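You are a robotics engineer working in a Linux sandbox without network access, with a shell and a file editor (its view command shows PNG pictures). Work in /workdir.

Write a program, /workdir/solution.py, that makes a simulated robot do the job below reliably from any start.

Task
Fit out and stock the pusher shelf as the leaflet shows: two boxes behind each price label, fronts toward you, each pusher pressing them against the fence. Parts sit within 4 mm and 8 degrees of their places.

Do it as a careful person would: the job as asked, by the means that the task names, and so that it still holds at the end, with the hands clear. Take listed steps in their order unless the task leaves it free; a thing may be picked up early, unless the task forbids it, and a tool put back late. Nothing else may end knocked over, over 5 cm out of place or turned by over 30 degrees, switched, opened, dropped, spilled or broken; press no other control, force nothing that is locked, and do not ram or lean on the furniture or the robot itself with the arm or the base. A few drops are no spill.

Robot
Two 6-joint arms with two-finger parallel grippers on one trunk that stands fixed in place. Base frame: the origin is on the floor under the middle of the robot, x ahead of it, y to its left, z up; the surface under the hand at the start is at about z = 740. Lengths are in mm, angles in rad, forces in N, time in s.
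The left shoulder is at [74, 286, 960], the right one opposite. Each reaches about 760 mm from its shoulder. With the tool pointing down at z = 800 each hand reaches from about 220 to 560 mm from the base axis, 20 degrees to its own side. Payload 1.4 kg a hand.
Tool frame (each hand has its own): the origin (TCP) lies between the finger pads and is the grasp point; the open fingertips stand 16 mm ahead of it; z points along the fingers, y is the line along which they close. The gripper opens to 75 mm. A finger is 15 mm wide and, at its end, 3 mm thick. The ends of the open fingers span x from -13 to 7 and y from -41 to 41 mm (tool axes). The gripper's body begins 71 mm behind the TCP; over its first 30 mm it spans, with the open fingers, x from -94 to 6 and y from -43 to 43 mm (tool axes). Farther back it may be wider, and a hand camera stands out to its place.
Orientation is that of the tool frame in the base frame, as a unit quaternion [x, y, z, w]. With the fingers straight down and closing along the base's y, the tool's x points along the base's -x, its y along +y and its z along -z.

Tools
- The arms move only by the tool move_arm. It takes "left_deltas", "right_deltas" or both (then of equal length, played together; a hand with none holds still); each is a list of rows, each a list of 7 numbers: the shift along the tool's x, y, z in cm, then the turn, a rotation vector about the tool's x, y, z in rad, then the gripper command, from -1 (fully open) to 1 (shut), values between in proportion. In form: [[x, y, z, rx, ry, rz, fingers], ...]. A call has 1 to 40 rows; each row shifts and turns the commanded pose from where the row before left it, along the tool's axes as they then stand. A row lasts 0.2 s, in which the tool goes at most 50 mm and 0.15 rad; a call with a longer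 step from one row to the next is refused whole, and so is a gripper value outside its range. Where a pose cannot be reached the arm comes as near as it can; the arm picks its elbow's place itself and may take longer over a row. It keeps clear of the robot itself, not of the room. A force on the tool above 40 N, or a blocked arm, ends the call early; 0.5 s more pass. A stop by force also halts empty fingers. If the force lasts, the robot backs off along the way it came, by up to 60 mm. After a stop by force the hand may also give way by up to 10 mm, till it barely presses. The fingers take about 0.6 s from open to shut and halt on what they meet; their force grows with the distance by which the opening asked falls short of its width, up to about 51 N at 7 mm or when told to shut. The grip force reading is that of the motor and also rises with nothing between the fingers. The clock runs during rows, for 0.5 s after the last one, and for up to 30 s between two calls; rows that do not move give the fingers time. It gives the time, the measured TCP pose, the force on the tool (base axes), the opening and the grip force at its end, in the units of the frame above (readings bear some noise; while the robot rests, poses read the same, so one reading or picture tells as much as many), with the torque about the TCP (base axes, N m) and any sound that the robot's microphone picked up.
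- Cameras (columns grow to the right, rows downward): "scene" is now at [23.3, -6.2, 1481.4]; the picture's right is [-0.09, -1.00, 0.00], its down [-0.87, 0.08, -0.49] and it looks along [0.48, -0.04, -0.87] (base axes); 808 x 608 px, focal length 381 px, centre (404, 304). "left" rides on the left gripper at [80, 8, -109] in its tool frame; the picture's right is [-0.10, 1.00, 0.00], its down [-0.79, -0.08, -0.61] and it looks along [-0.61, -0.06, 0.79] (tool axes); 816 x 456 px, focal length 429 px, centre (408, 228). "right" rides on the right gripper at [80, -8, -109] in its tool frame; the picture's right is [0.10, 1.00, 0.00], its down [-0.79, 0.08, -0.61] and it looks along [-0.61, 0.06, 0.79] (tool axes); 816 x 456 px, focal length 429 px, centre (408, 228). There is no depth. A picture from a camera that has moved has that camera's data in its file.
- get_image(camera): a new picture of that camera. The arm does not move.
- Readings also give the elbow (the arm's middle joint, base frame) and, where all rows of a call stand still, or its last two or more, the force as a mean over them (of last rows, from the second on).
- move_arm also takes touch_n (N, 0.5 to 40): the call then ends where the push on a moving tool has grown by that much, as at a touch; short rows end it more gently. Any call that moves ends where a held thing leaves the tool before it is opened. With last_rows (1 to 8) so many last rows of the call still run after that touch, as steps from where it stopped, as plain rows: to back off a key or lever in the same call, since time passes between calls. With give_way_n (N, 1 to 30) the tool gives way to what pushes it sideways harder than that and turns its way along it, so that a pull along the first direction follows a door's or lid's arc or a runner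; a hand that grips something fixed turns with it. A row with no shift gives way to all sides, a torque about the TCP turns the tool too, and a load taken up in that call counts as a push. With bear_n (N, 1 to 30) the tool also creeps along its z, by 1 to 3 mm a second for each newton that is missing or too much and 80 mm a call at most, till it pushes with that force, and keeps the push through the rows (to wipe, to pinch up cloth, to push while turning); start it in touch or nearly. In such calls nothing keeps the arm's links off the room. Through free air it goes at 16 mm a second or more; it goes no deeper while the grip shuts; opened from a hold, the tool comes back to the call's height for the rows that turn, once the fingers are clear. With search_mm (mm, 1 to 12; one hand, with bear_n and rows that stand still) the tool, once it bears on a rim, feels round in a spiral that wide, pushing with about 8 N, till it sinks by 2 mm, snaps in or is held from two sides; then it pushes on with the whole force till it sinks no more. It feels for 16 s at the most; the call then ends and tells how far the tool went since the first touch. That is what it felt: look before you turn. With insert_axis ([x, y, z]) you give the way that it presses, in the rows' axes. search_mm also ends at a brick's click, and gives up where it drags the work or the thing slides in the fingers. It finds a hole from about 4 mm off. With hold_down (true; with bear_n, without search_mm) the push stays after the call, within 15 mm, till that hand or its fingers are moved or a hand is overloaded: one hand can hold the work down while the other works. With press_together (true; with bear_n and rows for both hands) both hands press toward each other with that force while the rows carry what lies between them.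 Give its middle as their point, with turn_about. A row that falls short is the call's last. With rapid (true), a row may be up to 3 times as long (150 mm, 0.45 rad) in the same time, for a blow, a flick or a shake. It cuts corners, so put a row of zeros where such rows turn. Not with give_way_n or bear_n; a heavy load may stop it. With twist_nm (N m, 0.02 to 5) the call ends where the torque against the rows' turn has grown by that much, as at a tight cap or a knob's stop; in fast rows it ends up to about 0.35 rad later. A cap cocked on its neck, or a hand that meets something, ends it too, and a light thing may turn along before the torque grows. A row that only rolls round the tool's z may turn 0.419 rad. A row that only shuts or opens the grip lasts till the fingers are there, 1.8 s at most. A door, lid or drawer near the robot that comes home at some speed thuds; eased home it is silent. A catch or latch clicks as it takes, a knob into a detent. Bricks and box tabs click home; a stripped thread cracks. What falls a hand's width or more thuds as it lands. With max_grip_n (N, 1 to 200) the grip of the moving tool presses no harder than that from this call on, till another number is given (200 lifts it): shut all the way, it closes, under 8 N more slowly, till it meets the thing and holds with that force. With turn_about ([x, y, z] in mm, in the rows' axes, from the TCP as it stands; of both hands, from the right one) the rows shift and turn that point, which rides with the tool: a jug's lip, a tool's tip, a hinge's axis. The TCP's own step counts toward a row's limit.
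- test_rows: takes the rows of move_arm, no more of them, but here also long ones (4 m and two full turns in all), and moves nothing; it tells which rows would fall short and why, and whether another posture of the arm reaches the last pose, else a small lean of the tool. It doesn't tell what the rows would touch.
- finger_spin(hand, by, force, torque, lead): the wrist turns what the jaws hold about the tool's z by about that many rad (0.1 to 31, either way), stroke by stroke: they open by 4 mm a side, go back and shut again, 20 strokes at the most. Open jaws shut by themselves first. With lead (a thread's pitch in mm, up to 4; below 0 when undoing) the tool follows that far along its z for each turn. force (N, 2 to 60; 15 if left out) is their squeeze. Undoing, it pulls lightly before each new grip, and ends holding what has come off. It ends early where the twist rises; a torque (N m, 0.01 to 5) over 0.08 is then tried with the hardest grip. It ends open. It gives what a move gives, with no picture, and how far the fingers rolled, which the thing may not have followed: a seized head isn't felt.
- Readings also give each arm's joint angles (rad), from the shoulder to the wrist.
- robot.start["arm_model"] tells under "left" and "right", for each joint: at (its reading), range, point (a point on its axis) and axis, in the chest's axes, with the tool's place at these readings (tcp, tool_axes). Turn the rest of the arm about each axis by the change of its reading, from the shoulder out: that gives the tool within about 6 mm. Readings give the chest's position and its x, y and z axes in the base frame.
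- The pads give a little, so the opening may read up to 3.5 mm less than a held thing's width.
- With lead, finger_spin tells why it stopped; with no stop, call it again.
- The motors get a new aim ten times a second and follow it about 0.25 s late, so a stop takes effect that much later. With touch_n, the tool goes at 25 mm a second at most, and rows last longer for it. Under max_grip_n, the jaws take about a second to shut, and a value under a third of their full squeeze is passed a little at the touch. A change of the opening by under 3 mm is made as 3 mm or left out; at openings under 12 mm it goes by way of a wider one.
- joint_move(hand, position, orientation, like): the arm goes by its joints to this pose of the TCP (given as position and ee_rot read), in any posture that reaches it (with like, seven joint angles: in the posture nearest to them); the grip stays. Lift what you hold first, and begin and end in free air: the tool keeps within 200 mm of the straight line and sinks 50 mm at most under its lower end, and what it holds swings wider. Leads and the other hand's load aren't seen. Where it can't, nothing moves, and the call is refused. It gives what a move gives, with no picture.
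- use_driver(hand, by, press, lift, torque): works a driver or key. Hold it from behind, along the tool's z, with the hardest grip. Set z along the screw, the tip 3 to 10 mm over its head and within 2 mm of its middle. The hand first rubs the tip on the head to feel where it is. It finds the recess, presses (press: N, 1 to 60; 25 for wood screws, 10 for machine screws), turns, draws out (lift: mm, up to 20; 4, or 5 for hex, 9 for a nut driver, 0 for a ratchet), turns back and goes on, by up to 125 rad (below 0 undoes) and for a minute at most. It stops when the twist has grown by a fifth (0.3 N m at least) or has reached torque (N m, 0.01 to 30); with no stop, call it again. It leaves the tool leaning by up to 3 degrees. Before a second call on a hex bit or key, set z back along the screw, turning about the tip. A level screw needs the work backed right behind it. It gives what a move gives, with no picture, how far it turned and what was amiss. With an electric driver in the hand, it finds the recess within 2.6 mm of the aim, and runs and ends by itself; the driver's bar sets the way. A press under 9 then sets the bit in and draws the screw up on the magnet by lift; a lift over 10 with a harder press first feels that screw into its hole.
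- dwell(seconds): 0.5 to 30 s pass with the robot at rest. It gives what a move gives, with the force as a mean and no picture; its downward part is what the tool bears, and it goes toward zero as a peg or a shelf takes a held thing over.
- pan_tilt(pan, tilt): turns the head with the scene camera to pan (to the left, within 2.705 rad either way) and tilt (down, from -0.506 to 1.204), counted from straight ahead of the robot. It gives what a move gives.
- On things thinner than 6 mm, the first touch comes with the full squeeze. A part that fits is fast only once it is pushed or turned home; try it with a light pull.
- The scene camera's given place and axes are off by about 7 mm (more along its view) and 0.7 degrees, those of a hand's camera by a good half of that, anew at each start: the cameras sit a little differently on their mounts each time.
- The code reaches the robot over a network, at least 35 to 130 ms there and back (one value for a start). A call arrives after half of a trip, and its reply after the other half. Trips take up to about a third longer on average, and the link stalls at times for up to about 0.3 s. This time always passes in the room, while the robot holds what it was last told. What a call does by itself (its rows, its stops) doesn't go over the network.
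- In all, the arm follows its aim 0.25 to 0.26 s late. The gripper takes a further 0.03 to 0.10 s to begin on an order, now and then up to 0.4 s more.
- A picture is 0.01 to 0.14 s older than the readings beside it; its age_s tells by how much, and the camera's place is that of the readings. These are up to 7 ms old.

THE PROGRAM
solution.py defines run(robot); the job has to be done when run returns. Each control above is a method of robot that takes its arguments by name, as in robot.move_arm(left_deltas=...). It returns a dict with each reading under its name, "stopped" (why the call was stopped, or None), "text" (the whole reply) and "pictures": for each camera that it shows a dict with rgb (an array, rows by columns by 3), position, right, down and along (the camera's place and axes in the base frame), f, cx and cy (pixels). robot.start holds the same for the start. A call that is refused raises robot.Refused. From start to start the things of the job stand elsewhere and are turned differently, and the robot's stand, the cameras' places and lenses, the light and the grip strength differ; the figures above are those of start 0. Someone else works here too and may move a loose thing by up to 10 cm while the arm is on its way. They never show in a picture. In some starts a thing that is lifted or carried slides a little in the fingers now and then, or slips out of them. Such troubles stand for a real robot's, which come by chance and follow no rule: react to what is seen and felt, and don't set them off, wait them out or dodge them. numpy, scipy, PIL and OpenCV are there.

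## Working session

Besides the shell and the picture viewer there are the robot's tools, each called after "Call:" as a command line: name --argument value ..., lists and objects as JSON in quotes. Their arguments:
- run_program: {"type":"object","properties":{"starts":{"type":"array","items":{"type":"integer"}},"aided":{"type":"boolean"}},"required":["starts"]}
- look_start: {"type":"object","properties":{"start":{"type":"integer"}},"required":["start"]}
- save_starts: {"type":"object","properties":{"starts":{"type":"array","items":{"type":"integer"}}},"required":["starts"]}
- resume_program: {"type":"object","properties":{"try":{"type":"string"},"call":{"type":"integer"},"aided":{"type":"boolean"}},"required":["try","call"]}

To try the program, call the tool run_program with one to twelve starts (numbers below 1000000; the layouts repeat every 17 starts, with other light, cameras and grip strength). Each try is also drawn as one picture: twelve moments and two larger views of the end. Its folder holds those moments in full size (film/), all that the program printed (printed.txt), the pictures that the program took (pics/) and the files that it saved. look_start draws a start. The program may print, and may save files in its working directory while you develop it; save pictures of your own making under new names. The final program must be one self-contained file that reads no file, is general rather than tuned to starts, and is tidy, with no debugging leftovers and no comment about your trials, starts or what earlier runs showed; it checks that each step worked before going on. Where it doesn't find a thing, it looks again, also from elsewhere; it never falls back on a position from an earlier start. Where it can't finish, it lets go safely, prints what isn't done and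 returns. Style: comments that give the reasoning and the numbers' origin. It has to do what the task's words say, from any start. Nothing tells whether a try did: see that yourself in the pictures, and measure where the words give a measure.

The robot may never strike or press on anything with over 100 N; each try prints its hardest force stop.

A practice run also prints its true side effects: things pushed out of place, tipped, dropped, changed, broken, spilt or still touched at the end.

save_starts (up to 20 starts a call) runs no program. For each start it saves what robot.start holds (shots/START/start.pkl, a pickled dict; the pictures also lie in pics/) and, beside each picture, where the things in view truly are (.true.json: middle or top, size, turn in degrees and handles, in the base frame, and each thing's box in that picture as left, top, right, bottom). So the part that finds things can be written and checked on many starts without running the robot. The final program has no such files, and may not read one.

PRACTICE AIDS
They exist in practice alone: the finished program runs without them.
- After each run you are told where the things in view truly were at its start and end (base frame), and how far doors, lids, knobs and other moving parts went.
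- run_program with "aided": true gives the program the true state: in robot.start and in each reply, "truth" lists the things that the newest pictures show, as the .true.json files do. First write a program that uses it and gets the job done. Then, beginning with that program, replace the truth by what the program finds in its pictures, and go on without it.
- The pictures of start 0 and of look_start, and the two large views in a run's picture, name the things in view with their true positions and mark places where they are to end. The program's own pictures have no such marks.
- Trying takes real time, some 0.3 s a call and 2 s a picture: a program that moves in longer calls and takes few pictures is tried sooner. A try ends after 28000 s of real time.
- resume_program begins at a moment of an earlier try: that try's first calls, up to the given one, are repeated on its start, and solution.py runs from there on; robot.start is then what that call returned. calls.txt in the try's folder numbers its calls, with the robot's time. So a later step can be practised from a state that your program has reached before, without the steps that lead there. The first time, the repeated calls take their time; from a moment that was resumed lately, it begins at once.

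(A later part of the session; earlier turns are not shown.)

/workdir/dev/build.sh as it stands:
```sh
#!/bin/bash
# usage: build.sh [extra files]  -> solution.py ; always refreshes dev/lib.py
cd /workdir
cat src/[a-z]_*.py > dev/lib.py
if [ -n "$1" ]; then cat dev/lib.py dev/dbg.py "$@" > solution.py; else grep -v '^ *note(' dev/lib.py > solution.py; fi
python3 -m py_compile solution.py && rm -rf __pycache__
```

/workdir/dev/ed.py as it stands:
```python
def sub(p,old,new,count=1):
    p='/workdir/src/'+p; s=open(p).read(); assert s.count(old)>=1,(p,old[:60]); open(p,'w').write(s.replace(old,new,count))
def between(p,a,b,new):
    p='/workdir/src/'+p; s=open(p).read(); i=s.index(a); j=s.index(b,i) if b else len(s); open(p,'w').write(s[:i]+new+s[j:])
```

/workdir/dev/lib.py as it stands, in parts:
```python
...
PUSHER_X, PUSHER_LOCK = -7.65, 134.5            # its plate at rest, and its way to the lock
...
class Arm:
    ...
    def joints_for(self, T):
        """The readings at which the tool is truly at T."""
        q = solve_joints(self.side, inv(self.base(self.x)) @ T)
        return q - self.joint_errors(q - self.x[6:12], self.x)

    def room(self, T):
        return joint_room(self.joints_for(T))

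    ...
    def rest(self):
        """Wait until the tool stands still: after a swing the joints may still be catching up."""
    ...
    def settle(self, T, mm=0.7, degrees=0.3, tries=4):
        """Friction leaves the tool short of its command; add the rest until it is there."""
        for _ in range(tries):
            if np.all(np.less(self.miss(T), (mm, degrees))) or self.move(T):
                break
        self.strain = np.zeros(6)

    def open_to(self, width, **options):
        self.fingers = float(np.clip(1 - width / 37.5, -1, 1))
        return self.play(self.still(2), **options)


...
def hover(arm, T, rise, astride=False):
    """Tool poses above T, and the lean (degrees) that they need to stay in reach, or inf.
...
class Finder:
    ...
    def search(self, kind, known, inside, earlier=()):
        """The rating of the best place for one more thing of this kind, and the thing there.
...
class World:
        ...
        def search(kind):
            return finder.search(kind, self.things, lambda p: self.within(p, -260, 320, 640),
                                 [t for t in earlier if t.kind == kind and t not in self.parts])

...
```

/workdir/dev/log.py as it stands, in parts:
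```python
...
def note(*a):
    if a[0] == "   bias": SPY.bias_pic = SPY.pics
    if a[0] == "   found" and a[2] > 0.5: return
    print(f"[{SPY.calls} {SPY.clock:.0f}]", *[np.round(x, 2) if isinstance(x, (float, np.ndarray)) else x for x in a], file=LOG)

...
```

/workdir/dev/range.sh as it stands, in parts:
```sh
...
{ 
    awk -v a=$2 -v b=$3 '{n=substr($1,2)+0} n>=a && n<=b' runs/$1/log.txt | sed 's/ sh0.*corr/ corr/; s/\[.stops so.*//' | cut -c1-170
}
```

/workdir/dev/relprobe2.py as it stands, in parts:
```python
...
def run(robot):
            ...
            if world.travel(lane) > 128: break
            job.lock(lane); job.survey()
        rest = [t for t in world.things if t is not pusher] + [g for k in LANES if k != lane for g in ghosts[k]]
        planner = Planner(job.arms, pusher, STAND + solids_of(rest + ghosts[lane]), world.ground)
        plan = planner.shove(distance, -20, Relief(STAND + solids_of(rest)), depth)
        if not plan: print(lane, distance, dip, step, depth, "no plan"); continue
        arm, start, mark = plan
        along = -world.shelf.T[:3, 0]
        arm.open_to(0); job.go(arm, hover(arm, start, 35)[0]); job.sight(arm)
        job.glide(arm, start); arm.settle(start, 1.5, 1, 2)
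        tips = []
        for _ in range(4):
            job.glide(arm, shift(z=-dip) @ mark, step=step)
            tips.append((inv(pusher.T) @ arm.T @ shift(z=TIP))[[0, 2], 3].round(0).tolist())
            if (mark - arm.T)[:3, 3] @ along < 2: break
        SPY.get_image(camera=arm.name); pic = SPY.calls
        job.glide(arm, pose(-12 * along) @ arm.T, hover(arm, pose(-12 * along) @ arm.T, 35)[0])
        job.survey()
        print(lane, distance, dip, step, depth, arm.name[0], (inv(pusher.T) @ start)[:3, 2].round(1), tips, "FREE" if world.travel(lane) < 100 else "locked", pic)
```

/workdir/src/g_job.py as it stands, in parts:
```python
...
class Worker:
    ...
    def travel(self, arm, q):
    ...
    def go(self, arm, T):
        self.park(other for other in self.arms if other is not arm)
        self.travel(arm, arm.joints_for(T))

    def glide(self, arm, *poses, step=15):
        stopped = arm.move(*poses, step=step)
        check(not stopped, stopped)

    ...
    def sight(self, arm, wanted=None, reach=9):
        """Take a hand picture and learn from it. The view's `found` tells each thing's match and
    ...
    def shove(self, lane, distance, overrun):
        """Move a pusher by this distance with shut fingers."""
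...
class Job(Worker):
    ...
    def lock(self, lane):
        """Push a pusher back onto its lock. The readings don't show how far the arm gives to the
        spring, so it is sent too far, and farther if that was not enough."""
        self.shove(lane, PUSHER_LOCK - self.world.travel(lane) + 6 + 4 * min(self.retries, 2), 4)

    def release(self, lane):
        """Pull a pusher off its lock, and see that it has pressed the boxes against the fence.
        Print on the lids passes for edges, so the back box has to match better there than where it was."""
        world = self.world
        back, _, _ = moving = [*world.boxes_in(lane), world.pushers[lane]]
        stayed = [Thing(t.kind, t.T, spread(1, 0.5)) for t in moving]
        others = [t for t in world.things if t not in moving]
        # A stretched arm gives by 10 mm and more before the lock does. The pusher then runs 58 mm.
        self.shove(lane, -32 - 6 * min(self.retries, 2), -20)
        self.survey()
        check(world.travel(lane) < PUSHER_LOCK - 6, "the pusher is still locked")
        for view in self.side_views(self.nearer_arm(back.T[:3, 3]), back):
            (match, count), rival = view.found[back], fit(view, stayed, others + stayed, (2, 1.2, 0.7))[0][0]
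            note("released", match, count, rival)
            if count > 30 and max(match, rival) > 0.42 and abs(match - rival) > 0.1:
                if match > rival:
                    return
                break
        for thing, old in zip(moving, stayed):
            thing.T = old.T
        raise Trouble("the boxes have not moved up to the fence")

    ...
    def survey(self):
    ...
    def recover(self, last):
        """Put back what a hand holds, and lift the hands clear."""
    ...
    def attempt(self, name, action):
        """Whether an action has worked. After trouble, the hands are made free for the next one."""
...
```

Call:
resume_program --try "046_start181" --call 463 --aided true

```text
start 181: the program crashed; ended at 897 s after 114 calls; force stops 0; side effects: none; picture: runs/051_start181/film.png
truly, at the start (base frame, mm): shelf divider middle [460.0, -208.0, 773.0], turned -92.0 degrees; shelf divider middle [495.0, -247.0, 773.0], turned -93.0 degrees; shelf divider middle [451.0, -305.0, 773.0], turned -102.0 degrees; shelf divider middle [505.0, -381.0, 773.0], turned -99.0 degrees; front fence middle [407.0, 22.0, 763.0], turned -85.0 degrees; rose soap box middle [364.0, 312.0, 781.0], turned -105.0 degrees; rose soap box middle [548.0, 319.0, 781.0], turned -96.0 degrees; tea soap box middle [455.0, 322.0, 781.0], turned -75.0 degrees; tea soap box middle [668.0, 318.0, 781.0], turned -13.0 degrees; plaster box middle [365.0, 475.0, 785.0], turned -60.0 degrees; plaster box middle [534.0, 455.0, 785.0], turned -63.0 degrees; price strip middle [332.0, 39.0, 755.0], turned -91.0 degrees; right pusher middle [506.0, -76.0, 788.0], slid to -0.0 (shut 0.0, open 135.0); middle pusher middle [506.0, 24.0, 788.0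], slid to -0.0 (shut 0.0, open 135.0); left pusher middle [506.0, 150.0, 788.0], slid to -0.0 (shut 0.0, open 135.0)
truly, at the end (base frame, mm): shelf divider middle [580.0, 87.0, 783.0], turned 90.0 degrees; shelf divider middle [579.0, -113.0, 783.0], turned -90.0 degrees; shelf divider middle [580.0, 213.0, 783.0], turned 90.0 degrees; shelf divider middle [580.0, -39.0, 783.0], turned -90.0 degrees; front fence middle [487.0, 50.0, 773.0], turned -90.0 degrees; rose soap box middle [364.0, 312.0, 781.0], turned -105.0 degrees; rose soap box middle [548.0, 319.0, 781.0], turned -96.0 degrees; tea soap box middle [455.0, 322.0, 781.0], turned -75.0 degrees; tea soap box middle [668.0, 318.0, 781.0], turned -13.0 degrees; plaster box middle [365.0, 475.0, 785.0], turned -60.0 degrees; plaster box middle [534.0, 455.0, 785.0], turned -63.0 degrees; price strip middle [465.0, 50.0, 765.0], turned -90.0 degrees; middle pusher middle [640.0, 24.0, 788.0], slid to 134.5 (shut 0.0, open 135.0); left pusher middle [640.0, 150.0, 788.0], slid to 134.6 (shut 0.0, open 135.0); right pusher middle [640.0, -76.0, 788.0], slid to 134.5 (shut 0.0, open 135.0); leaflet middle [877.0, 164.0, 873.0], turned -84.0 degrees
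truly, parts that move: right pusher slides from 0 (shut) to 135 (open) mm: -0 at the start, -0 to 134.5 on the way, 134.5 at the end; middle pusher slides from 0 (shut) to 135 (open) mm: -0 at the start, -0 to 134.6 on the way, 134.5 at the end; left pusher slides from 0 (shut) to 135 (open) mm: -0 at the start, -0 to 134.6 on the way, 134.6 at the end
] [ 0.2   0.9   1.16  0.53  1.11 -1.66] [ 9. -0.  4.]
    [8.0, 84.0] [640.0] [ 0.2   0.9   1.16  0.53  1.11 -1.66] [ 9. -1.  4.]
    [8.0, 84.0] [640.0] [ 0.2   0.9   1.16  0.53  1.11 -1.66] [10. -1.  4.]
rose -32 10 12 20 l [ 0.2 -0.5 -0.8] [] locked 23
    [-5.0, 82.0] [640.0] [ 0.21  0.9   1.15  0.59  1.11 -1.64] [10. -1.  2.]
    [4.0, 88.0] [640.0] [ 0.2   0.9   1.13  0.57  1.11 -1.65] [10. -2.  2.]
    [3.0, 88.0] [640.0] [ 0.2   0.91  1.13  0.58  1.11 -1.65] [10. -1.  3.]
    [3.0, 88.0] [640.0] [ 0.2   0.91  1.13  0.58  1.11 -1.65] [10. -1.  3.]
    [4.0, 88.0] [640.0] [ 0.2   0.9   1.13  0.57  1.11 -1.65] [ 9. -1.  3.]
    [3.0, 88.0] [640.0] [ 0.2   0.9   1.13  0.57  1.11 -1.65] [ 9. -1.  3.]
rose -32 0 12 20 l [ 0.2 -0.5 -0.8] [] locked 51
    [-8.0, 64.0] [640.0] [0.2  0.97 1.07 0.51 1.42 0.15] [11. -1.  4.]
    [13.0, 87.0] [640.0] [0.2  0.95 1.04 0.46 1.42 0.15] [10. -2.  4.]
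    [13.0, 87.0] [640.0] [0.2  0.95 1.04 0.46 1.42 0.15] [10. -1.  5.]
    [13.0, 87.0] [640.0] [0.2  0.95 1.04 0.46 1.42 0.15] [10. -2.  4.]
    [13.0, 87.0] [640.0] [0.2  0.95 1.04 0.46 1.42 0.15] [11. -2.  5.]
    [13.0, 87.0] [640.0] [0.2  0.95 1.05 0.45 1.42 0.15] [10. -2.  5.]
rose -26 0 12 20 l [ 0.5 -0.3 -0.9] [] locked 76
    [-10.0, 58.0] [640.0] [ 0.44  1.02  1.04  0.47  1.25 -1.43] [11. -6.  3.]
    [12.0, 85.0] [640.0] [ 0.44  1.    1.02  0.4   1.25 -1.43] [11. -5.  3.]
    [11.0, 85.0] [640.0] [ 0.44  1.    1.02  0.4   1.25 -1.43] [11. -5.  3.]
    [11.0, 85.0] [640.0] [ 0.44  1.    1.02  0.4   1.25 -1.43] [10. -4.  3.]
    [11.0, 85.0] [640.0] [ 0.44  1.    1.02  0.4   1.25 -1.43] [10. -4.  3.]
    [11.0, 85.0] [640.0] [ 0.44  1.    1.02  0.4   1.25 -1.43] [10. -4.  2.]
tea -26 0 12 20 l [ 0.3 -0.5 -0.8] [] locked 101
Traceback (most recent call last):
  File "solution.py", line 2504, in run
    job.glide(arm, start); arm.settle(start, 1.5, 1, 2)
    ~~~~~~~~~^^^^^^^^^^^^
  File "solution.py", line 1743, in glide
    stopped = arm.move(*poses, step=step)
  File "solution.py", line 795, in move
    check(joint_room(q).min() > -0.02, "the way leads out of reach")
    ~~~~~^^^^^^^^^^^^^^^^^^^^^^^^^^^^^^^^^^^^^^^^^^^^^^^^^^^^^^^^^^^
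  File "solution.py", line 609, in check
    raise Trouble(trouble)
<run_path>.Trouble: the way leads out of reach
```

```bash
cd /workdir; cat > /tmp/e.py <<'E'
exec(open('dev/ed.py').read())
sub('g_job.py','''        for _ in range(4):
            self.glide(arm, mark, step=12)
            note("shove"''','''        # Until the arm is at rest, its readings may show it at the mark although the pusher holds it back.
        for _ in range(4):
            self.glide(arm, mark, step=12)
            arm.rest()
            note("shove"''')
sub('g_job.py','''        # A stretched arm gives by 10 mm and more before the lock does. The pusher then runs 58 mm.
        self.shove(lane, -32 - 6 * min(self.retries, 2), -20)
''','''        # A stretched arm gives by 20 mm before the lock does. The pusher then runs 58 mm.
        self.shove(lane, -26 - 6 * min(self.retries, 2), -20)
''')
E
python3 /tmp/e.py; python3 - <<'E'
s=open('/workdir/dev/relprobe2.py').read()
s=s.replace("step=step)\n","step=step); arm.rest()\n")
s=s.replace('''        arm.open_to(0); job.go(arm, hover(arm, start, 35)[0]); job.sight(arm)
        job.glide(arm, start); arm.settle(start, 1.5, 1, 2)
''','''        try:
            arm.open_to(0); job.go(arm, hover(arm, start, 35)[0]); job.sight(arm)
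            job.glide(arm, start); arm.settle(start, 1.5, 1, 2)
        except Trouble as t:
            print(t, arm.q.round(2), arm.joints_for(start).round(2), arm.room(start)); job.recover(False); job.survey(); continue
''')
open('/workdir/dev/relprobe2.py','w').write(s)
E
cat > dev/relcfg.py <<'E'

STATE = '/workdir/runs/046_start181/s0463.pkl'
VARIANTS = [(l, -26, 0, step, 20) for _ in range(3) for step in (12, 4) for l in ("rose", "tea", "plaster")]
E
dev/build.sh dev/log.py dev/relprobe2.py dev/relcfg.py; tail -5 runs/051_start181/log.txt | cut -c1-220
```

```text
[105 881] survey: pushers [np.float64(134.5), np.float64(134.5), np.float64(134.5)] missing []
[108 894]    RESTING 13.2
[109 895]    RESTING 1.0
[110 896]    RESTING 4.6
[112 896]   look l sh0.65/221 pu0.54/174 pu0.70/120 di0.58/65 di0.69/229 corr [-1.73 12.58 -3.57 -0.68  0.05 -0.28]  w=0.0
```

Call:
resume_program --try "046_start181" --call 463 --aided true

```text
start 181: the program crashed; ended at 870 s after 70 calls; force stops 1, the hardest at 40 N; side effects: pt pusher rose is still touched; picture: runs/052_start181/film.png
truly, at the start (base frame, mm): shelf divider middle [460.0, -208.0, 773.0], turned -92.0 degrees; shelf divider middle [495.0, -247.0, 773.0], turned -93.0 degrees; shelf divider middle [451.0, -305.0, 773.0], turned -102.0 degrees; shelf divider middle [505.0, -381.0, 773.0], turned -99.0 degrees; front fence middle [407.0, 22.0, 763.0], turned -85.0 degrees; rose soap box middle [364.0, 312.0, 781.0], turned -105.0 degrees; rose soap box middle [548.0, 319.0, 781.0], turned -96.0 degrees; tea soap box middle [455.0, 322.0, 781.0], turned -75.0 degrees; tea soap box middle [668.0, 318.0, 781.0], turned -13.0 degrees; plaster box middle [365.0, 475.0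, 785.0], turned -60.0 degrees; plaster box middle [534.0, 455.0, 785.0], turned -63.0 degrees; price strip middle [332.0, 39.0, 755.0], turned -91.0 degrees; right pusher middle [506.0, -76.0, 788.0], slid to -0.0 (shut 0.0, open 135.0); middle pusher middle [506.0, 24.0, 788.0], slid to -0.0 (shut 0.0, open 135.0); left pusher middle [506.0, 150.0, 788.0], slid to -0.0 (shut 0.0, open 135.0)
truly, at the end (base frame, mm): shelf divider middle [580.0, 87.0, 783.0], turned 90.0 degrees; shelf divider middle [579.0, -113.0, 783.0], turned -90.0 degrees; shelf divider middle [580.0, 213.0, 783.0], turned 90.0 degrees; shelf divider middle [580.0, -39.0, 783.0], turned -90.0 degrees; front fence middle [487.0, 50.0, 773.0], turned -90.0 degrees; rose soap box middle [364.0, 312.0, 781.0], turned -105.0 degrees; rose soap box middle [548.0, 319.0, 781.0], turned -96.0 degrees; tea soap box middle [455.0, 322.0, 781.0], turned -75.0 degrees; tea soap box middle [668.0, 318.0, 781.0], turned -13.0 degrees; plaster box middle [365.0, 475.0, 785.0], turned -60.0 degrees; price strip middle [465.0, 50.0, 765.0], turned -90.0 degrees; left pusher middle [641.0, 150.0, 788.0], slid to 134.9 (shut 0.0, open 135.0); middle pusher middle [506.0, 24.0, 788.0], slid to -0.0 (shut 0.0, open 135.0); leaflet middle [877.0, 164.0, 873.0], turned -84.0 degrees; right pusher middle [506.0, -76.0, 788.0], slid to -0.0 (shut 0.0, open 135.0)
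truly, parts that move: right pusher slides from 0 (shut) to 135 (open) mm: -0 at the start, -0 to 134.5 on the way, -0 at the end; middle pusher slides from 0 (shut) to 135 (open) mm: -0 at the start, -0 to 134.6 on the way, -0 at the end; left pusher slides from 0 (shut) to 135 (open) mm: -0 at the start, -0 to 135 on the way, 134.9 at the end
rose -26 0 12 20 l [ 0.5 -0.3 -0.9] [[10.0, 85.0], [-19.0, 66.0]] FREE 16
the way leads out of reach [0.35 1.19 0.56 0.71 1.5  1.5 ] [0.36 1.31 0.46 0.71 1.49 1.5 ] -0.02974437414661979
plaster -26 0 12 20 r [ 0.2  0.9 -0.4] [[-5.0, 76.0]] FREE 48
Traceback (most recent call last):
  File "solution.py", line 2498, in run
    job.lock(lane); job.survey()
    ~~~~~~~~^^^^^^
  File "solution.py", line 2192, in lock
    self.shove(lane, PUSHER_LOCK - self.world.travel(lane) + 6 + 4 * min(self.retries, 2), 4)
    ~~~~~~~~~~^^^^^^^^^^^^^^^^^^^^^^^^^^^^^^^^^^^^^^^^^^^^^^^^^^^^^^^^^^^^^^^^^^^^^^^^^^^^^^^
  File "solution.py", line 2155, in shove
    self.glide(arm, mark, step=12)
    ~~~~~~~~~~^^^^^^^^^^^^^^^^^^^^
  File "solution.py", line 1744, in glide
    check(not stopped, stopped)
    ~~~~~^^^^^^^^^^^^^^^^^^^^^^
  File "solution.py", line 609, in check
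    raise Trouble(trouble)
<run_path>.Trouble: stopped in row 1 (left hand): the arm was blocked (hand on something outside); the commanded pose is now the measured one
```

```bash
cd /workdir; grep -v "rss" runs/052_start181/log.txt | sed 's/ sh0.*corr/ corr/' | cut -c1-170; grep "shove" runs/050_start181/log.txt | cut -c1-60 | tr '\n' ';' | sed 's/shove left//g' | cut -c1-2000; grep -n "def joint_room" -A8 src/a_geometry.py; grep -n "RANGE\|LIMITS" src/a_geometry.py | head
```

```text
[1 0] survey: pushers [np.float64(134.5), np.float64(134.5), np.float64(134.5)] missing []
[4 766]    RESTING 0.7
[6 767]   look l corr [ 7.54  0.99 -0.2   0.18  0.47 -0.13]  w=0.0
[11 774]    RESTING 13.5
[14 776]    RESTING 0.5
[19 782]    RESTING 1.2
[23 786] survey: pushers [np.float64(0.0), np.float64(134.5), np.float64(134.5)] missing []
[26 798]    RESTING 16.0
[27 799]    RESTING 3.3
[28 800]    RESTING 1.6
[30 801]   look l corr [-0.52  6.71 -4.83  0.34 -0.19 -0.11]  w=0.0
[31 805]    SAID stopped in row 3 (left hand): the force on the tool passed its limit at 40 N (the readings are from after the stop); the commanded pose is now the measur
[36 812] survey: pushers [np.float64(0.0), np.float64(0.0), np.float64(134.5)] missing []
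[39 825]    RESTING 0.5
[41 826]   look r corr [ 1.2   0.61 -0.43  0.04  0.11  0.09]  w=0.0
[46 832]    RESTING 5.0
[54 842] survey: pushers [np.float64(0.0), np.float64(0.0), np.float64(0.0)] missing []
[57 855]    RESTING 1.9
[59 856]   look l corr [-7.44  9.73  4.31 -0.24 -0.1   0.19]  w=0.0
[64 866]    RESTING 0.8
[65 867] shove left [-4.16 -2.35 13.87]
[67 869] shove left [-4.08 -1.37  7.47]
[68 870]    SAID stopped in row 1 (left hand): the arm was blocked (hand on something outside); the commanded pose is now the measured one ['stopped in row 1 (left hand):
[38 828]  [-13.53   0.12  -2.52];[39 830]  [-0.8  -0.07 -1.74];[70 892]  [-14.25   0.8   -0.56];[71 893]  [-1.42  1.27 -0.66];[101 955]  [-14.52   1.38  -1.96];[102 956]  [-1.85  1.54 -1.92];[132 1016]  [-14.49  -0.34  -1.63];[133 1017]  [-1.4  -0.35 -1.27];[162 1078]  [-14.88   1.19  -0.66];[163 1080]  [-1.61  1.26 -0.51];[227 1202]  [-15.42   1.64  -0.7 ];[228 1203]  [-3.26  1.69 -0.52];[229 1203]  [-3.03  1.78 -0.72];[230 1204]  [-2.79  1.51 -0.41];[258 1263]  [-15.03   0.88  -1.31];[259 1264]  [-1.97  0.88 -1.27];[323 1376]  [-16.78   1.02  -4.41];[324 1377]  [-3.51  1.18 -4.36];[325 1378]  [-2.56  0.95 -3.06];[326 1379]  [-2.92  0.98 -4.01];
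135:def joint_room(q):
136-    """Angle left to the nearest joint limit. A nearly straight elbow steers badly."""
137-    room = np.minimum(q - Q_LOW, Q_HIGH - q)
138-    return np.minimum(room.min(-1), room[..., 2] - 0.25)
139-
140-
141-def gravity_torques(side, q, load):
142-    """Torques (N m) on the joints from estimated link masses and the load (kg) in the fingers."""
143-    shoulder, elbow, wrist, tool = links(side, q)
```

```bash
cd /workdir; python3 - <<'E'
import glob,re
for run in sorted(glob.glob('runs/04[2-6]*')):
    try: L=open(run+'/log.txt').read().split('\n')
    except: continue
    cur=''
    for i,l in enumerate(L):
        if 'STEP' in l: cur=l.split('STEP ')[1]
        m=re.search(r'RESTING (\S+)',l)
        if m and float(m.group(1))>6:
            nx=next((x for x in L[i:i+6] if 'corr' in x),'')
            print(run[5:],int(run.split('start')[1])%17,l.split()[0],cur,m.group(1),re.sub(r'.*corr (\[[^\]]*\]).*',r'\1',nx))
E
ls runs/052_start181/o*.jpg | xargs -n1 basename | tr '\n' ' '
```

```text
042_start130 11 [917 release the tea pusher 13.3 [  0.55 -10.29  -2.03   0.52   0.55  -0.15]
042_start133 14 [826 release the rose pusher 13.2 [ 0.17  7.45  0.45 -0.13  0.21 -0.26]
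042_start136 0 [191 divider 3 7.1 [-0.41 -0.63 -0.09  0.02 -0.02  0.05]
043_start130 11 [147 divider 1 8.3 [0. 0. 0. 0. 0. 0.]
043_start130 11 [830 release the rose pusher 12.2 [ 1.02 -4.23 -1.41 -0.13  0.02 -0.1 ]
046_start181 11 [794 back rose box 6.4 [-0.34  6.51  2.47 -0.08 -0.2   0.05]
046_start181 11 [827 release the rose pusher 13.7 [ 3.93  2.39 -0.08 -0.15  0.3  -0.09]
046_start181 11 [856 release the rose pusher 9.0 [-1.19  0.    0.91 -0.07 -0.02  0.08]
046_start181 11 [911 release the plaster pusher 7.6 [-0.73  0.51  0.54 -0.14 -0.19 -0.07]
o0001.jpg o0006.jpg o0023.jpg o0030.jpg o0036.jpg o0041.jpg o0054.jpg o0059.jpg 
```

View /workdir/runs/052_start181/o0030.jpg

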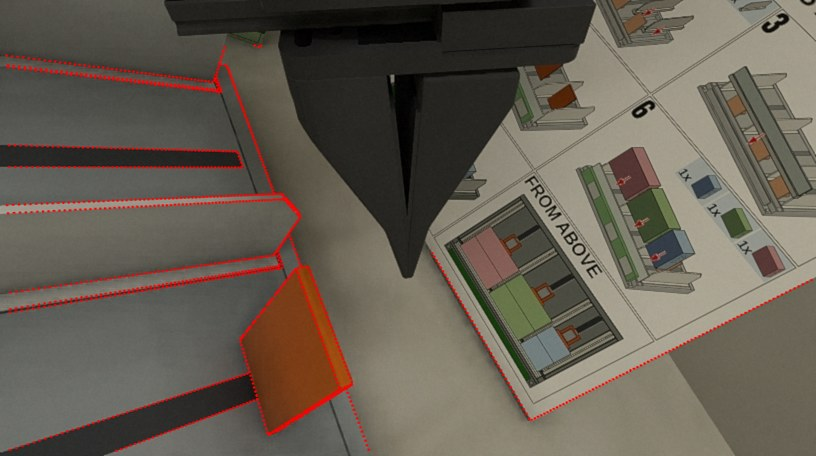

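```bash
cd /workdir; cat > /tmp/e.py <<'E'
exec(open('dev/ed.py').read())
sub('g_job.py','''        """Push a pusher back onto its lock. The readings don't show how far the arm gives to the
        spring, so it is sent too far, and farther if that was not enough."""
        self.shove(lane, PUSHER_LOCK - self.world.travel(lane) + 6 + 4 * min(self.retries, 2), 4)''','''        """Push a pusher back onto its lock, which is just before its end stop; farther if it has sprung back."""
        self.shove(lane, PUSHER_LOCK - self.world.travel(lane) + 2 + 3 * min(self.retries, 2), 4)''')
E
python3 /tmp/e.py; python3 - <<'E'
s=open('/workdir/dev/relprobe2.py').read()
s=s.replace("            job.lock(lane); job.survey()\n","            if job.retries: print('relock')\n            job.attempt('lock', lambda: job.lock(lane)); job.survey()\n")
open('/workdir/dev/relprobe2.py','w').write(s)
E
cat > dev/relcfg.py <<'E'

STATE = '/workdir/runs/046_start181/s0463.pkl'
VARIANTS = [(l, -26, 0, step, 20) for _ in range(3) for step in (12, 4) for l in ("rose", "tea", "plaster")]
E
dev/build.sh dev/log.py dev/relprobe2.py dev/relcfg.py
```

```text
(no output)
```

Call:
resume_program --try "046_start181" --call 463 --aided true

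```text
start 181: the program ran to its end; ended at 1695 s after 547 calls; force stops 3, the hardest at 40 N; side effects: none; picture: runs/053_start181/film.png
truly, at the start (base frame, mm): shelf divider middle [460.0, -208.0, 773.0], turned -92.0 degrees; shelf divider middle [495.0, -247.0, 773.0], turned -93.0 degrees; shelf divider middle [451.0, -305.0, 773.0], turned -102.0 degrees; shelf divider middle [505.0, -381.0, 773.0], turned -99.0 degrees; front fence middle [407.0, 22.0, 763.0], turned -85.0 degrees; rose soap box middle [364.0, 312.0, 781.0], turned -105.0 degrees; rose soap box middle [548.0, 319.0, 781.0], turned -96.0 degrees; tea soap box middle [455.0, 322.0, 781.0], turned -75.0 degrees; tea soap box middle [668.0, 318.0, 781.0], turned -13.0 degrees; plaster box middle [365.0, 475.0, 785.0], turned -60.0 degrees; plaster box middle [534.0, 455.0, 785.0], turned -63.0 degrees; price strip middle [332.0, 39.0, 755.0], turned -91.0 degrees; right pusher middle [506.0, -76.0, 788.0], slid to -0.0 (shut 0.0, open 135.0); middle pusher middle [506.0, 24.0, 788.0], slid to -0.0 (shut 0.0, open 135.0); left pusher middle [506.0, 150.0, 788.0], slid to -0.0 (shut 0.0, open 135.0)
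truly, at the end (base frame, mm): shelf divider middle [580.0, 87.0, 783.0], turned 90.0 degrees; shelf divider middle [579.0, -113.0, 783.0], turned -90.0 degrees; shelf divider middle [580.0, 213.0, 783.0], turned 90.0 degrees; shelf divider middle [580.0, -39.0, 783.0], turned -90.0 degrees; front fence middle [487.0, 50.0, 773.0], turned -90.0 degrees; rose soap box middle [364.0, 312.0, 781.0], turned -105.0 degrees; rose soap box middle [548.0, 319.0, 781.0], turned -96.0 degrees; tea soap box middle [455.0, 322.0, 781.0], turned -75.0 degrees; tea soap box middle [668.0, 318.0, 781.0], turned -13.0 degrees; plaster box middle [365.0, 475.0, 785.0], turned -60.0 degrees; plaster box middle [534.0, 455.0, 785.0], turned -63.0 degrees; price strip middle [465.0, 50.0, 765.0], turned -90.0 degrees
truly, parts that move: right pusher slides from 0 (shut) to 135 (open) mm: -0 at the start, -0 to 135 on the way, -0 at the end; middle pusher slides from 0 (shut) to 135 (open) mm: -0 at the start, -0 to 135 on the way, -0 at the end; left pusher slides from 0 (shut) to 135 (open) mm: -0 at the start, -0 to 135 on the way, -0 at the end
rose -26 0 12 20 l [ 0.5 -0.3 -0.9] [[11.0, 85.0], [-23.0, 61.0]] FREE 15
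the way leads out of reach [0.35 1.18 0.53 0.74 1.5  1.5 ] [0.36 1.33 0.42 0.73 1.49 1.5 ] -0.07450866854735205
plaster -26 0 12 20 r [ 0.2  0.9 -0.4] [[-7.0, 71.0]] FREE 48
lock: stopped in row 11 (left hand): the force on the tool passed its limit at 40 N (the readings are from after the stop); the commanded pose is now the measured one
rose -26 0 4 20 l [ 0.5 -0.3 -0.9] [[9.0, 83.0], [-17.0, 66.0]] FREE 86
tea -26 0 4 20 l [ 0.3 -0.5 -0.8] [[-6.0, 61.0]] FREE 101
plaster -26 0 4 20 r [ 0.2  0.9 -0.4] [[-7.0, 68.0]] FREE 134
rose -26 0 12 20 l [ 0.5 -0.3 -0.9] [[10.0, 82.0], [-20.0, 62.0]] FREE 174
the way leads out of reach [ 0.33  1.17  0.59  0.74  0.93 -1.44] [ 0.34  1.36  0.37  0.78  0.91 -1.46] -0.11524335036088557
plaster -26 0 12 20 r [ 0.2  0.9 -0.4] [[-6.0, 73.0]] FREE 240
rose -26 0 4 20 l [ 0.5 -0.3 -0.9] [[2.0, 75.0], [-7.0, 73.0]] FREE 279
tea -26 0 4 20 l [ 0.3 -0.5 -0.8] [[9.0, 83.0], [-15.0, 68.0]] FREE 296
plaster -26 0 4 20 r [ 0.3  0.9 -0.4] [[5.0, 72.0], [-6.0, 71.0]] FREE 333
rose -26 0 12 20 l [ 0.5 -0.3 -0.9] [[8.0, 89.0], [-11.0, 76.0]] FREE 376
stopped in row 1 (left hand): the force on the tool passed its limit at 40 N (the readings are from after the stop); the commanded pose is now the measured one [ 0.41  1.21  0.52  0.72  1.25 -1.45] [ 0.43  1.17  0.71  0.6   1.24 -1.45] 0.2239836021993319
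plaster -26 0 12 20 r [ 0.2  0.9 -0.4] [[-7.0, 79.0]] FREE 442
rose -26 0 4 20 l [ 0.5 -0.3 -0.9] [[9.0, 85.0], [-17.0, 68.0]] FREE 481
tea -26 0 4 20 l [ 0.3 -0.5 -0.8] [[-17.0, 63.0]] FREE 500
plaster -26 0 4 20 r [ 0.3  0.9 -0.4] [[3.0, 72.0], [-4.0, 71.0]] FREE 537
```

```bash
cd /workdir; ls; ls bak; dev/build.sh; python3 dev/lint.py; wc solution.py; diff bak/solution_r049.py solution.py
```

```text
bak
dev
pics
runs
shots
solution.py
src
start0
000_lib
001_job0
002_before_inhand
003_r019
004_r020
005_r021
006_r022
007_r023
008_r024
009_r025
010_r027
011_r036
013_rescue_wip
014_r042
015_r043
017_r045
019_r049
solution_r037.py
solution_r044.py
solution_r045.py
solution_r049.py
never read set()
2290 lines
  2289  15567 118352 solution.py
2127a2128
>         # Until the arm is at rest, its readings may show it at the mark although the pusher holds it back.
2129a2131
>             arm.rest()
2162,2164c2164,2165
<         """Push a pusher back onto its lock. The readings don't show how far the arm gives to the
<         spring, so it is sent too far, and farther if that was not enough."""
<         self.shove(lane, PUSHER_LOCK - self.world.travel(lane) + 6 + 4 * min(self.retries, 2), 4)
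---
>         """Push a pusher back onto its lock, which is just before its end stop; farther if it has sprung back."""
>         self.shove(lane, PUSHER_LOCK - self.world.travel(lane) + 2 + 3 * min(self.retries, 2), 4)
2173,2174c2174,2175
<         # A stretched arm gives by 10 mm and more before the lock does. The pusher then runs 58 mm.
<         self.shove(lane, -32 - 6 * min(self.retries, 2), -20)
---
>         # A stretched arm gives by 20 mm before the lock does. The pusher then runs 58 mm.
>         self.shove(lane, -26 - 6 * min(self.retries, 2), -20)
```

```bash
cd /workdir; sed -n 2040,2290p solution.py
```

```text
            self.take(arm, thing, grip, planner.opening(arm, grip)[0])
            if stop not in goals:
                return self.set_down(arm, stop)
            self.bring(arm, stop)
            check(not arm.swung, f"the {kind} has swung round in the fingers")
            if kind in LANES:
                self.lower_box(arm, stop)
                thing.home = home
                # One that leans toward the robot falls back on its foot.
                middle = put(thing.T, thing.shape.low * [0, 1, 0]) + thing.shape.high[1] * self.world.shelf.T[:3, 0]
                self.let_go(arm, standing(*middle[:2], yaw_of(stop.T), TABLE + DECK))
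                match, _ = self.sight(arm, thing).found[thing]
                check(match > 0.3, f"the {kind} box does not stand in its lane")
            else:
                self.seat_part(arm, stop)
                thing.home = home
                self.let_go(arm, stop.T)
                check(self.seated(arm, thing, stop.T), f"the {kind} does not sit right")
        except Trouble:
            thing.home, thing.inspected = None, False
            arm.mishaps[grip] += 1
            raise

    def hand_over(self, giver, stop):
        """Hold the fallen strip out to the other hand, which takes it by its thickness and sets it down upright."""
        self.bring(giver, stop)
        strip, taker = giver.held, self.arms[giver.side > 0]
        upright = strip.T @ shift(0, strip.shape.low[1], strip.shape.high[2] / 2) @ turn(0, -np.pi / 2)
        # The two hands' fingers are clear of each other from 80 mm apart.
        grips = [g for g in grips_for("strip") if abs(g.T[0, 3] - inv(giver.grip)[0, 3]) > 80]
        costs = reach_costs(taker, upright[None], [g.T for g in grips], 0)[0] + [g.cost for g in grips]
        check(costs.min() < np.inf, "the other hand can't reach the strip")
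        grip = grips[costs.argmin()]
        T = upright @ grip.T
        taker.open_to(grip.width + PICK_PLAY[0])
        self.travel(taker, taker.joints_for(T @ shift(z=-60)))
        self.glide(taker, T)
        taker.settle(T)
        taker.open_to(0, max_grip_n=200)
        taker.play(taker.still(2))
        taken = abs(taker.opening - grip.width) < 3.5
        if taken:
            giver.held, giver.load, taker.load = None, 0.0, giver.load
            strip.become("strip", taker.T @ inv(grip.T))
        leaver = giver if taken else taker
        leaver.open_to(50)
        leaver.move(leaver.T @ shift(z=-60))
        check(taken, "the other hand missed the strip")
        taker.hold(strip, inv(grip.T), grip.release)
        self.put_back(taker)

    def rescue(self, thing):
        """Bring a thing that has been dropped back on its foot, or first to where there is room to
        take it. The next look round shows how it has ended up."""
        check(thing.item == "strip" or thing.kind != thing.item, f"no {thing.item} is within reach")
        planner = Planner(self.arms, thing, self.world.solids(without=thing), self.world.ground)
        goals, self.source, thing.inspected = meetings(), thing.T, False
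        if thing.kind == "fallen strip" and (leg := planner.first_leg(goals, np.inf)):
            _, arm, grip, stop = leg
            self.take(arm, thing, grip, planner.opening(arm, grip)[0])
            return self.hand_over(arm, stop) if stop in goals else self.set_down(arm, stop)
        plan = thing.item in LANES and planner.tipping(thing.T) or planner.dragging()
        check(plan, f"no room to stand the {thing.item} up")
        arm, way = plan
        arm.open_to(0)
        self.go(arm, hover(arm, thing.T @ way[0], RISE)[0])
        check(self.sight(arm, thing).found[thing][0] > MATCHED, f"the {thing.item} is not where it was")
        self.glide(arm, thing.T @ way[0])
        arm.settle(thing.T @ way[0])
        self.glide(arm, *thing.T @ way[1:], step=4)
        arm.relax()
        self.glide(arm, hover(arm, arm.T, RISE)[0])

    def shove(self, lane, distance, overrun):
        """Move a pusher by this distance with shut fingers."""
        world, pusher = self.world, self.world.pushers[lane]
        fixed = Relief(STAND + solids_of(t for t in world.things if t is not pusher and t not in world.boxes_in(lane)))
        planner = Planner(self.arms, pusher, world.solids(without=pusher), world.ground)
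        # A shallower hold is less sure, but lets the hand lean farther over the boxes.
        plan = planner.shove(distance, overrun, fixed, 20) or planner.shove(distance, overrun, fixed, 12)
        check(plan, "the pusher is out of reach")
        arm, start, mark = plan
        along = world.shelf.T[:3, 0] * np.sign(distance)
        arm.open_to(0)
        self.go(arm, hover(arm, start, 35)[0])
        self.sight(arm)
        self.glide(arm, start)
        arm.settle(start, 1.5, 1, 2)
        # Until the arm is at rest, its readings may show it at the mark although the pusher holds it back.
        for _ in range(4):
            self.glide(arm, mark, step=12)
            arm.rest()
            if (mark - arm.T)[:3, 3] @ along < 2:
                break
        if distance > 0:
            arm.relax()
        pusher.T = world.pusher_at(lane, PUSHER_LOCK if distance > 0 else stocked_travel(lane))
        self.glide(arm, pose(-12 * along) @ arm.T, hover(arm, pose(-12 * along) @ arm.T, 35)[0])


# ------------------------------------------------------------------ the job

class Job(Worker):

    def __init__(self, robot):
        super().__init__(robot)
        self.head_error = pose()                # the head camera's true pose in its given one
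        self.retries = 0                        # of the step at hand

    def filled(self, home):
        return any(t.home == home for t in self.world.parts)

    def stock(self, lane, home):
        world = self.world
        for box in world.parts:
            # One that has slipped out of the fingers into its place may stay there.
            T = inv(world.shelf.T) @ box.T
            in_place = box.on_shelf and abs(T[1, 3] - LANES[lane]) < 6 and T[1, 0] < -0.99
            if box.kind == lane and in_place and not box.home:
                box.home = home
                return
        self.carry(lane, lane_goals(world.shelf, lane, world.boxes_in(lane)), home)

    def lock(self, lane):
        """Push a pusher back onto its lock, which is just before its end stop; farther if it has sprung back."""
        self.shove(lane, PUSHER_LOCK - self.world.travel(lane) + 2 + 3 * min(self.retries, 2), 4)

    def release(self, lane):
        """Pull a pusher off its lock, and see that it has pressed the boxes against the fence.
        Print on the lids passes for edges, so the back box has to match better there than where it was."""
        world = self.world
        back, _, _ = moving = [*world.boxes_in(lane), world.pushers[lane]]
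        stayed = [Thing(t.kind, t.T, spread(1, 0.5)) for t in moving]
        others = [t for t in world.things if t not in moving]
        # A stretched arm gives by 20 mm before the lock does. The pusher then runs 58 mm.
        self.shove(lane, -26 - 6 * min(self.retries, 2), -20)
        self.survey()
        check(world.travel(lane) < PUSHER_LOCK - 6, "the pusher is still locked")
        for view in self.side_views(self.nearer_arm(back.T[:3, 3]), back):
            (match, count), rival = view.found[back], fit(view, stayed, others + stayed, (2, 1.2, 0.7))[0][0]
            if count > 30 and max(match, rival) > 0.42 and abs(match - rival) > 0.1:
                if match > rival:
                    return
                break
        for thing, old in zip(moving, stayed):
            thing.T = old.T
        raise Trouble("the boxes have not moved up to the fence")

    def stages_left(self):
        """What the leaflet shows and is not done yet, stage by stage: the names of each stage's
        steps, and what does them. Within a stage the order is free."""
        world = self.world

        def fitting(kind, seats):
            return {name: functools.partial(self.carry, kind, seat_goals(world.shelf, kind, y), name)
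                    for name, y in seats.items() if not self.filled(name)}

        # The middle lane comes first, while the hand can still lean over the outer ones.
        rows = [{f"{row} {lane} box": functools.partial(self.stock, lane, f"{row} {lane} box")
                 for lane in ("tea", "plaster", "rose") if not self.filled(f"{row} {lane} box")}
                for row in ("front", "back")]
        unfilled = [lane for lane in LANES if len(world.boxes_in(lane)) < 2]
        locks = {f"lock the {lane} pusher": functools.partial(self.lock, lane)
                 for lane in unfilled if world.travel(lane) < PUSHER_LOCK - 6}
        releases = {f"release the {lane} pusher": functools.partial(self.release, lane)
                    for lane in LANES if lane in unfilled or world.travel(lane) > stocked_travel(lane) + 4}
        stages = [fitting("divider", {f"divider {k + 1}": y for k, y in enumerate(POCKET_YS)}),
                  fitting("fence", {"fence": 0}), fitting("strip", {"price strip": 0}), locks, *rows, releases]
        return list(filter(None, stages))

    def survey(self):
        self.park(self.arms)
        view = View(self.robot.get_image(camera="scene")["pictures"]["scene"])
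        view.T, view.C = view.given @ self.head_error, spread(2, 0.2) if self.world else view.C
        view.hidden = view.cover(STAND[:1] + [s for arm in self.arms for s in arm.solids()], 3)
        finder = Finder(view)
        self.world = self.world or World(finder)
        self.world.survey(finder)
        self.head_error = inv(view.given) @ view.T
        return view

    def find_shelf(self):
        """The first look. With the head straight and tilted by 1 rad, the whole table is in view."""
        for arm in self.arms:
            arm.swing(course(arm, arm.q, PARK))
        for pan, tilt in ((0, 1.0), (0.2, 0.85), (-0.2, 0.85), (0, 1.15), (0, 0.7)):
            self.robot.pan_tilt(pan=pan, tilt=tilt)
            with contextlib.suppress(Trouble):
                self.survey()
                break
        check(self.world, "the shelf and its leaflet are not in sight")
        self.robot.pan_tilt(pan=0, tilt=1.0)

    def look_round(self):
        for arm in self.arms:
            if not arm.calibrated:
                self.calibrate(arm)
        self.survey()
        self.account_for_parts()

    def recover(self, last):
        """Put back what a hand holds, and lift the hands clear."""
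        for arm in self.arms:
            if arm.held and last:
                self.put_below(arm)
            elif arm.held:
                arm.relax()
                arm.move(hover(arm, arm.T, RISE)[0])
                self.put_back(arm)
            elif np.abs(arm.q - PARK).max() > 0.15:
                arm.relax()
                arm.open_to(max(arm.opening + 10, 20))
                arm.move(hover(arm, arm.T, RISE)[0])

    def attempt(self, name, action):
        """Whether an action has worked. After trouble, the hands are made free for the next one."""
        for k in range(5):
            try:
                self.recover(k == 4) if k else action()
                return k == 0
            except (Trouble, self.robot.Refused) as trouble:
                print(f"{name}: {trouble}")
        return False

    def work(self):
        """Each round looks afresh and takes a step of the first stage that is not done, so one that
        has failed is tried again. One that keeps failing lets the others of its stage go first."""
        self.find_shelf()
        tries = collections.Counter()
        while max(tries.values(), default=0) < 12 and not any(arm.held for arm in self.arms):
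            if not self.attempt("looking round", self.look_round):
                tries["looking round"] += 4
            elif stages := self.stages_left():
                name = min(stages[0], key=lambda name: tries[name] // 5)
                self.retries = tries[name]
                tries[name] += 1
                self.attempt(name, stages[0][name])
            else:
                return


def run(robot):
    job = Job(robot)
    try:
        job.work()
        job.park(job.arms)
    except (Trouble, robot.Refused) as trouble:
        print(f"Stopped: {trouble}")
    left = [name for stage in job.stages_left() for name in stage] if job.world else ["everything"]
    print("Not done: " + ", ".join(left) if left else "The shelf is fitted out and stocked.")
```

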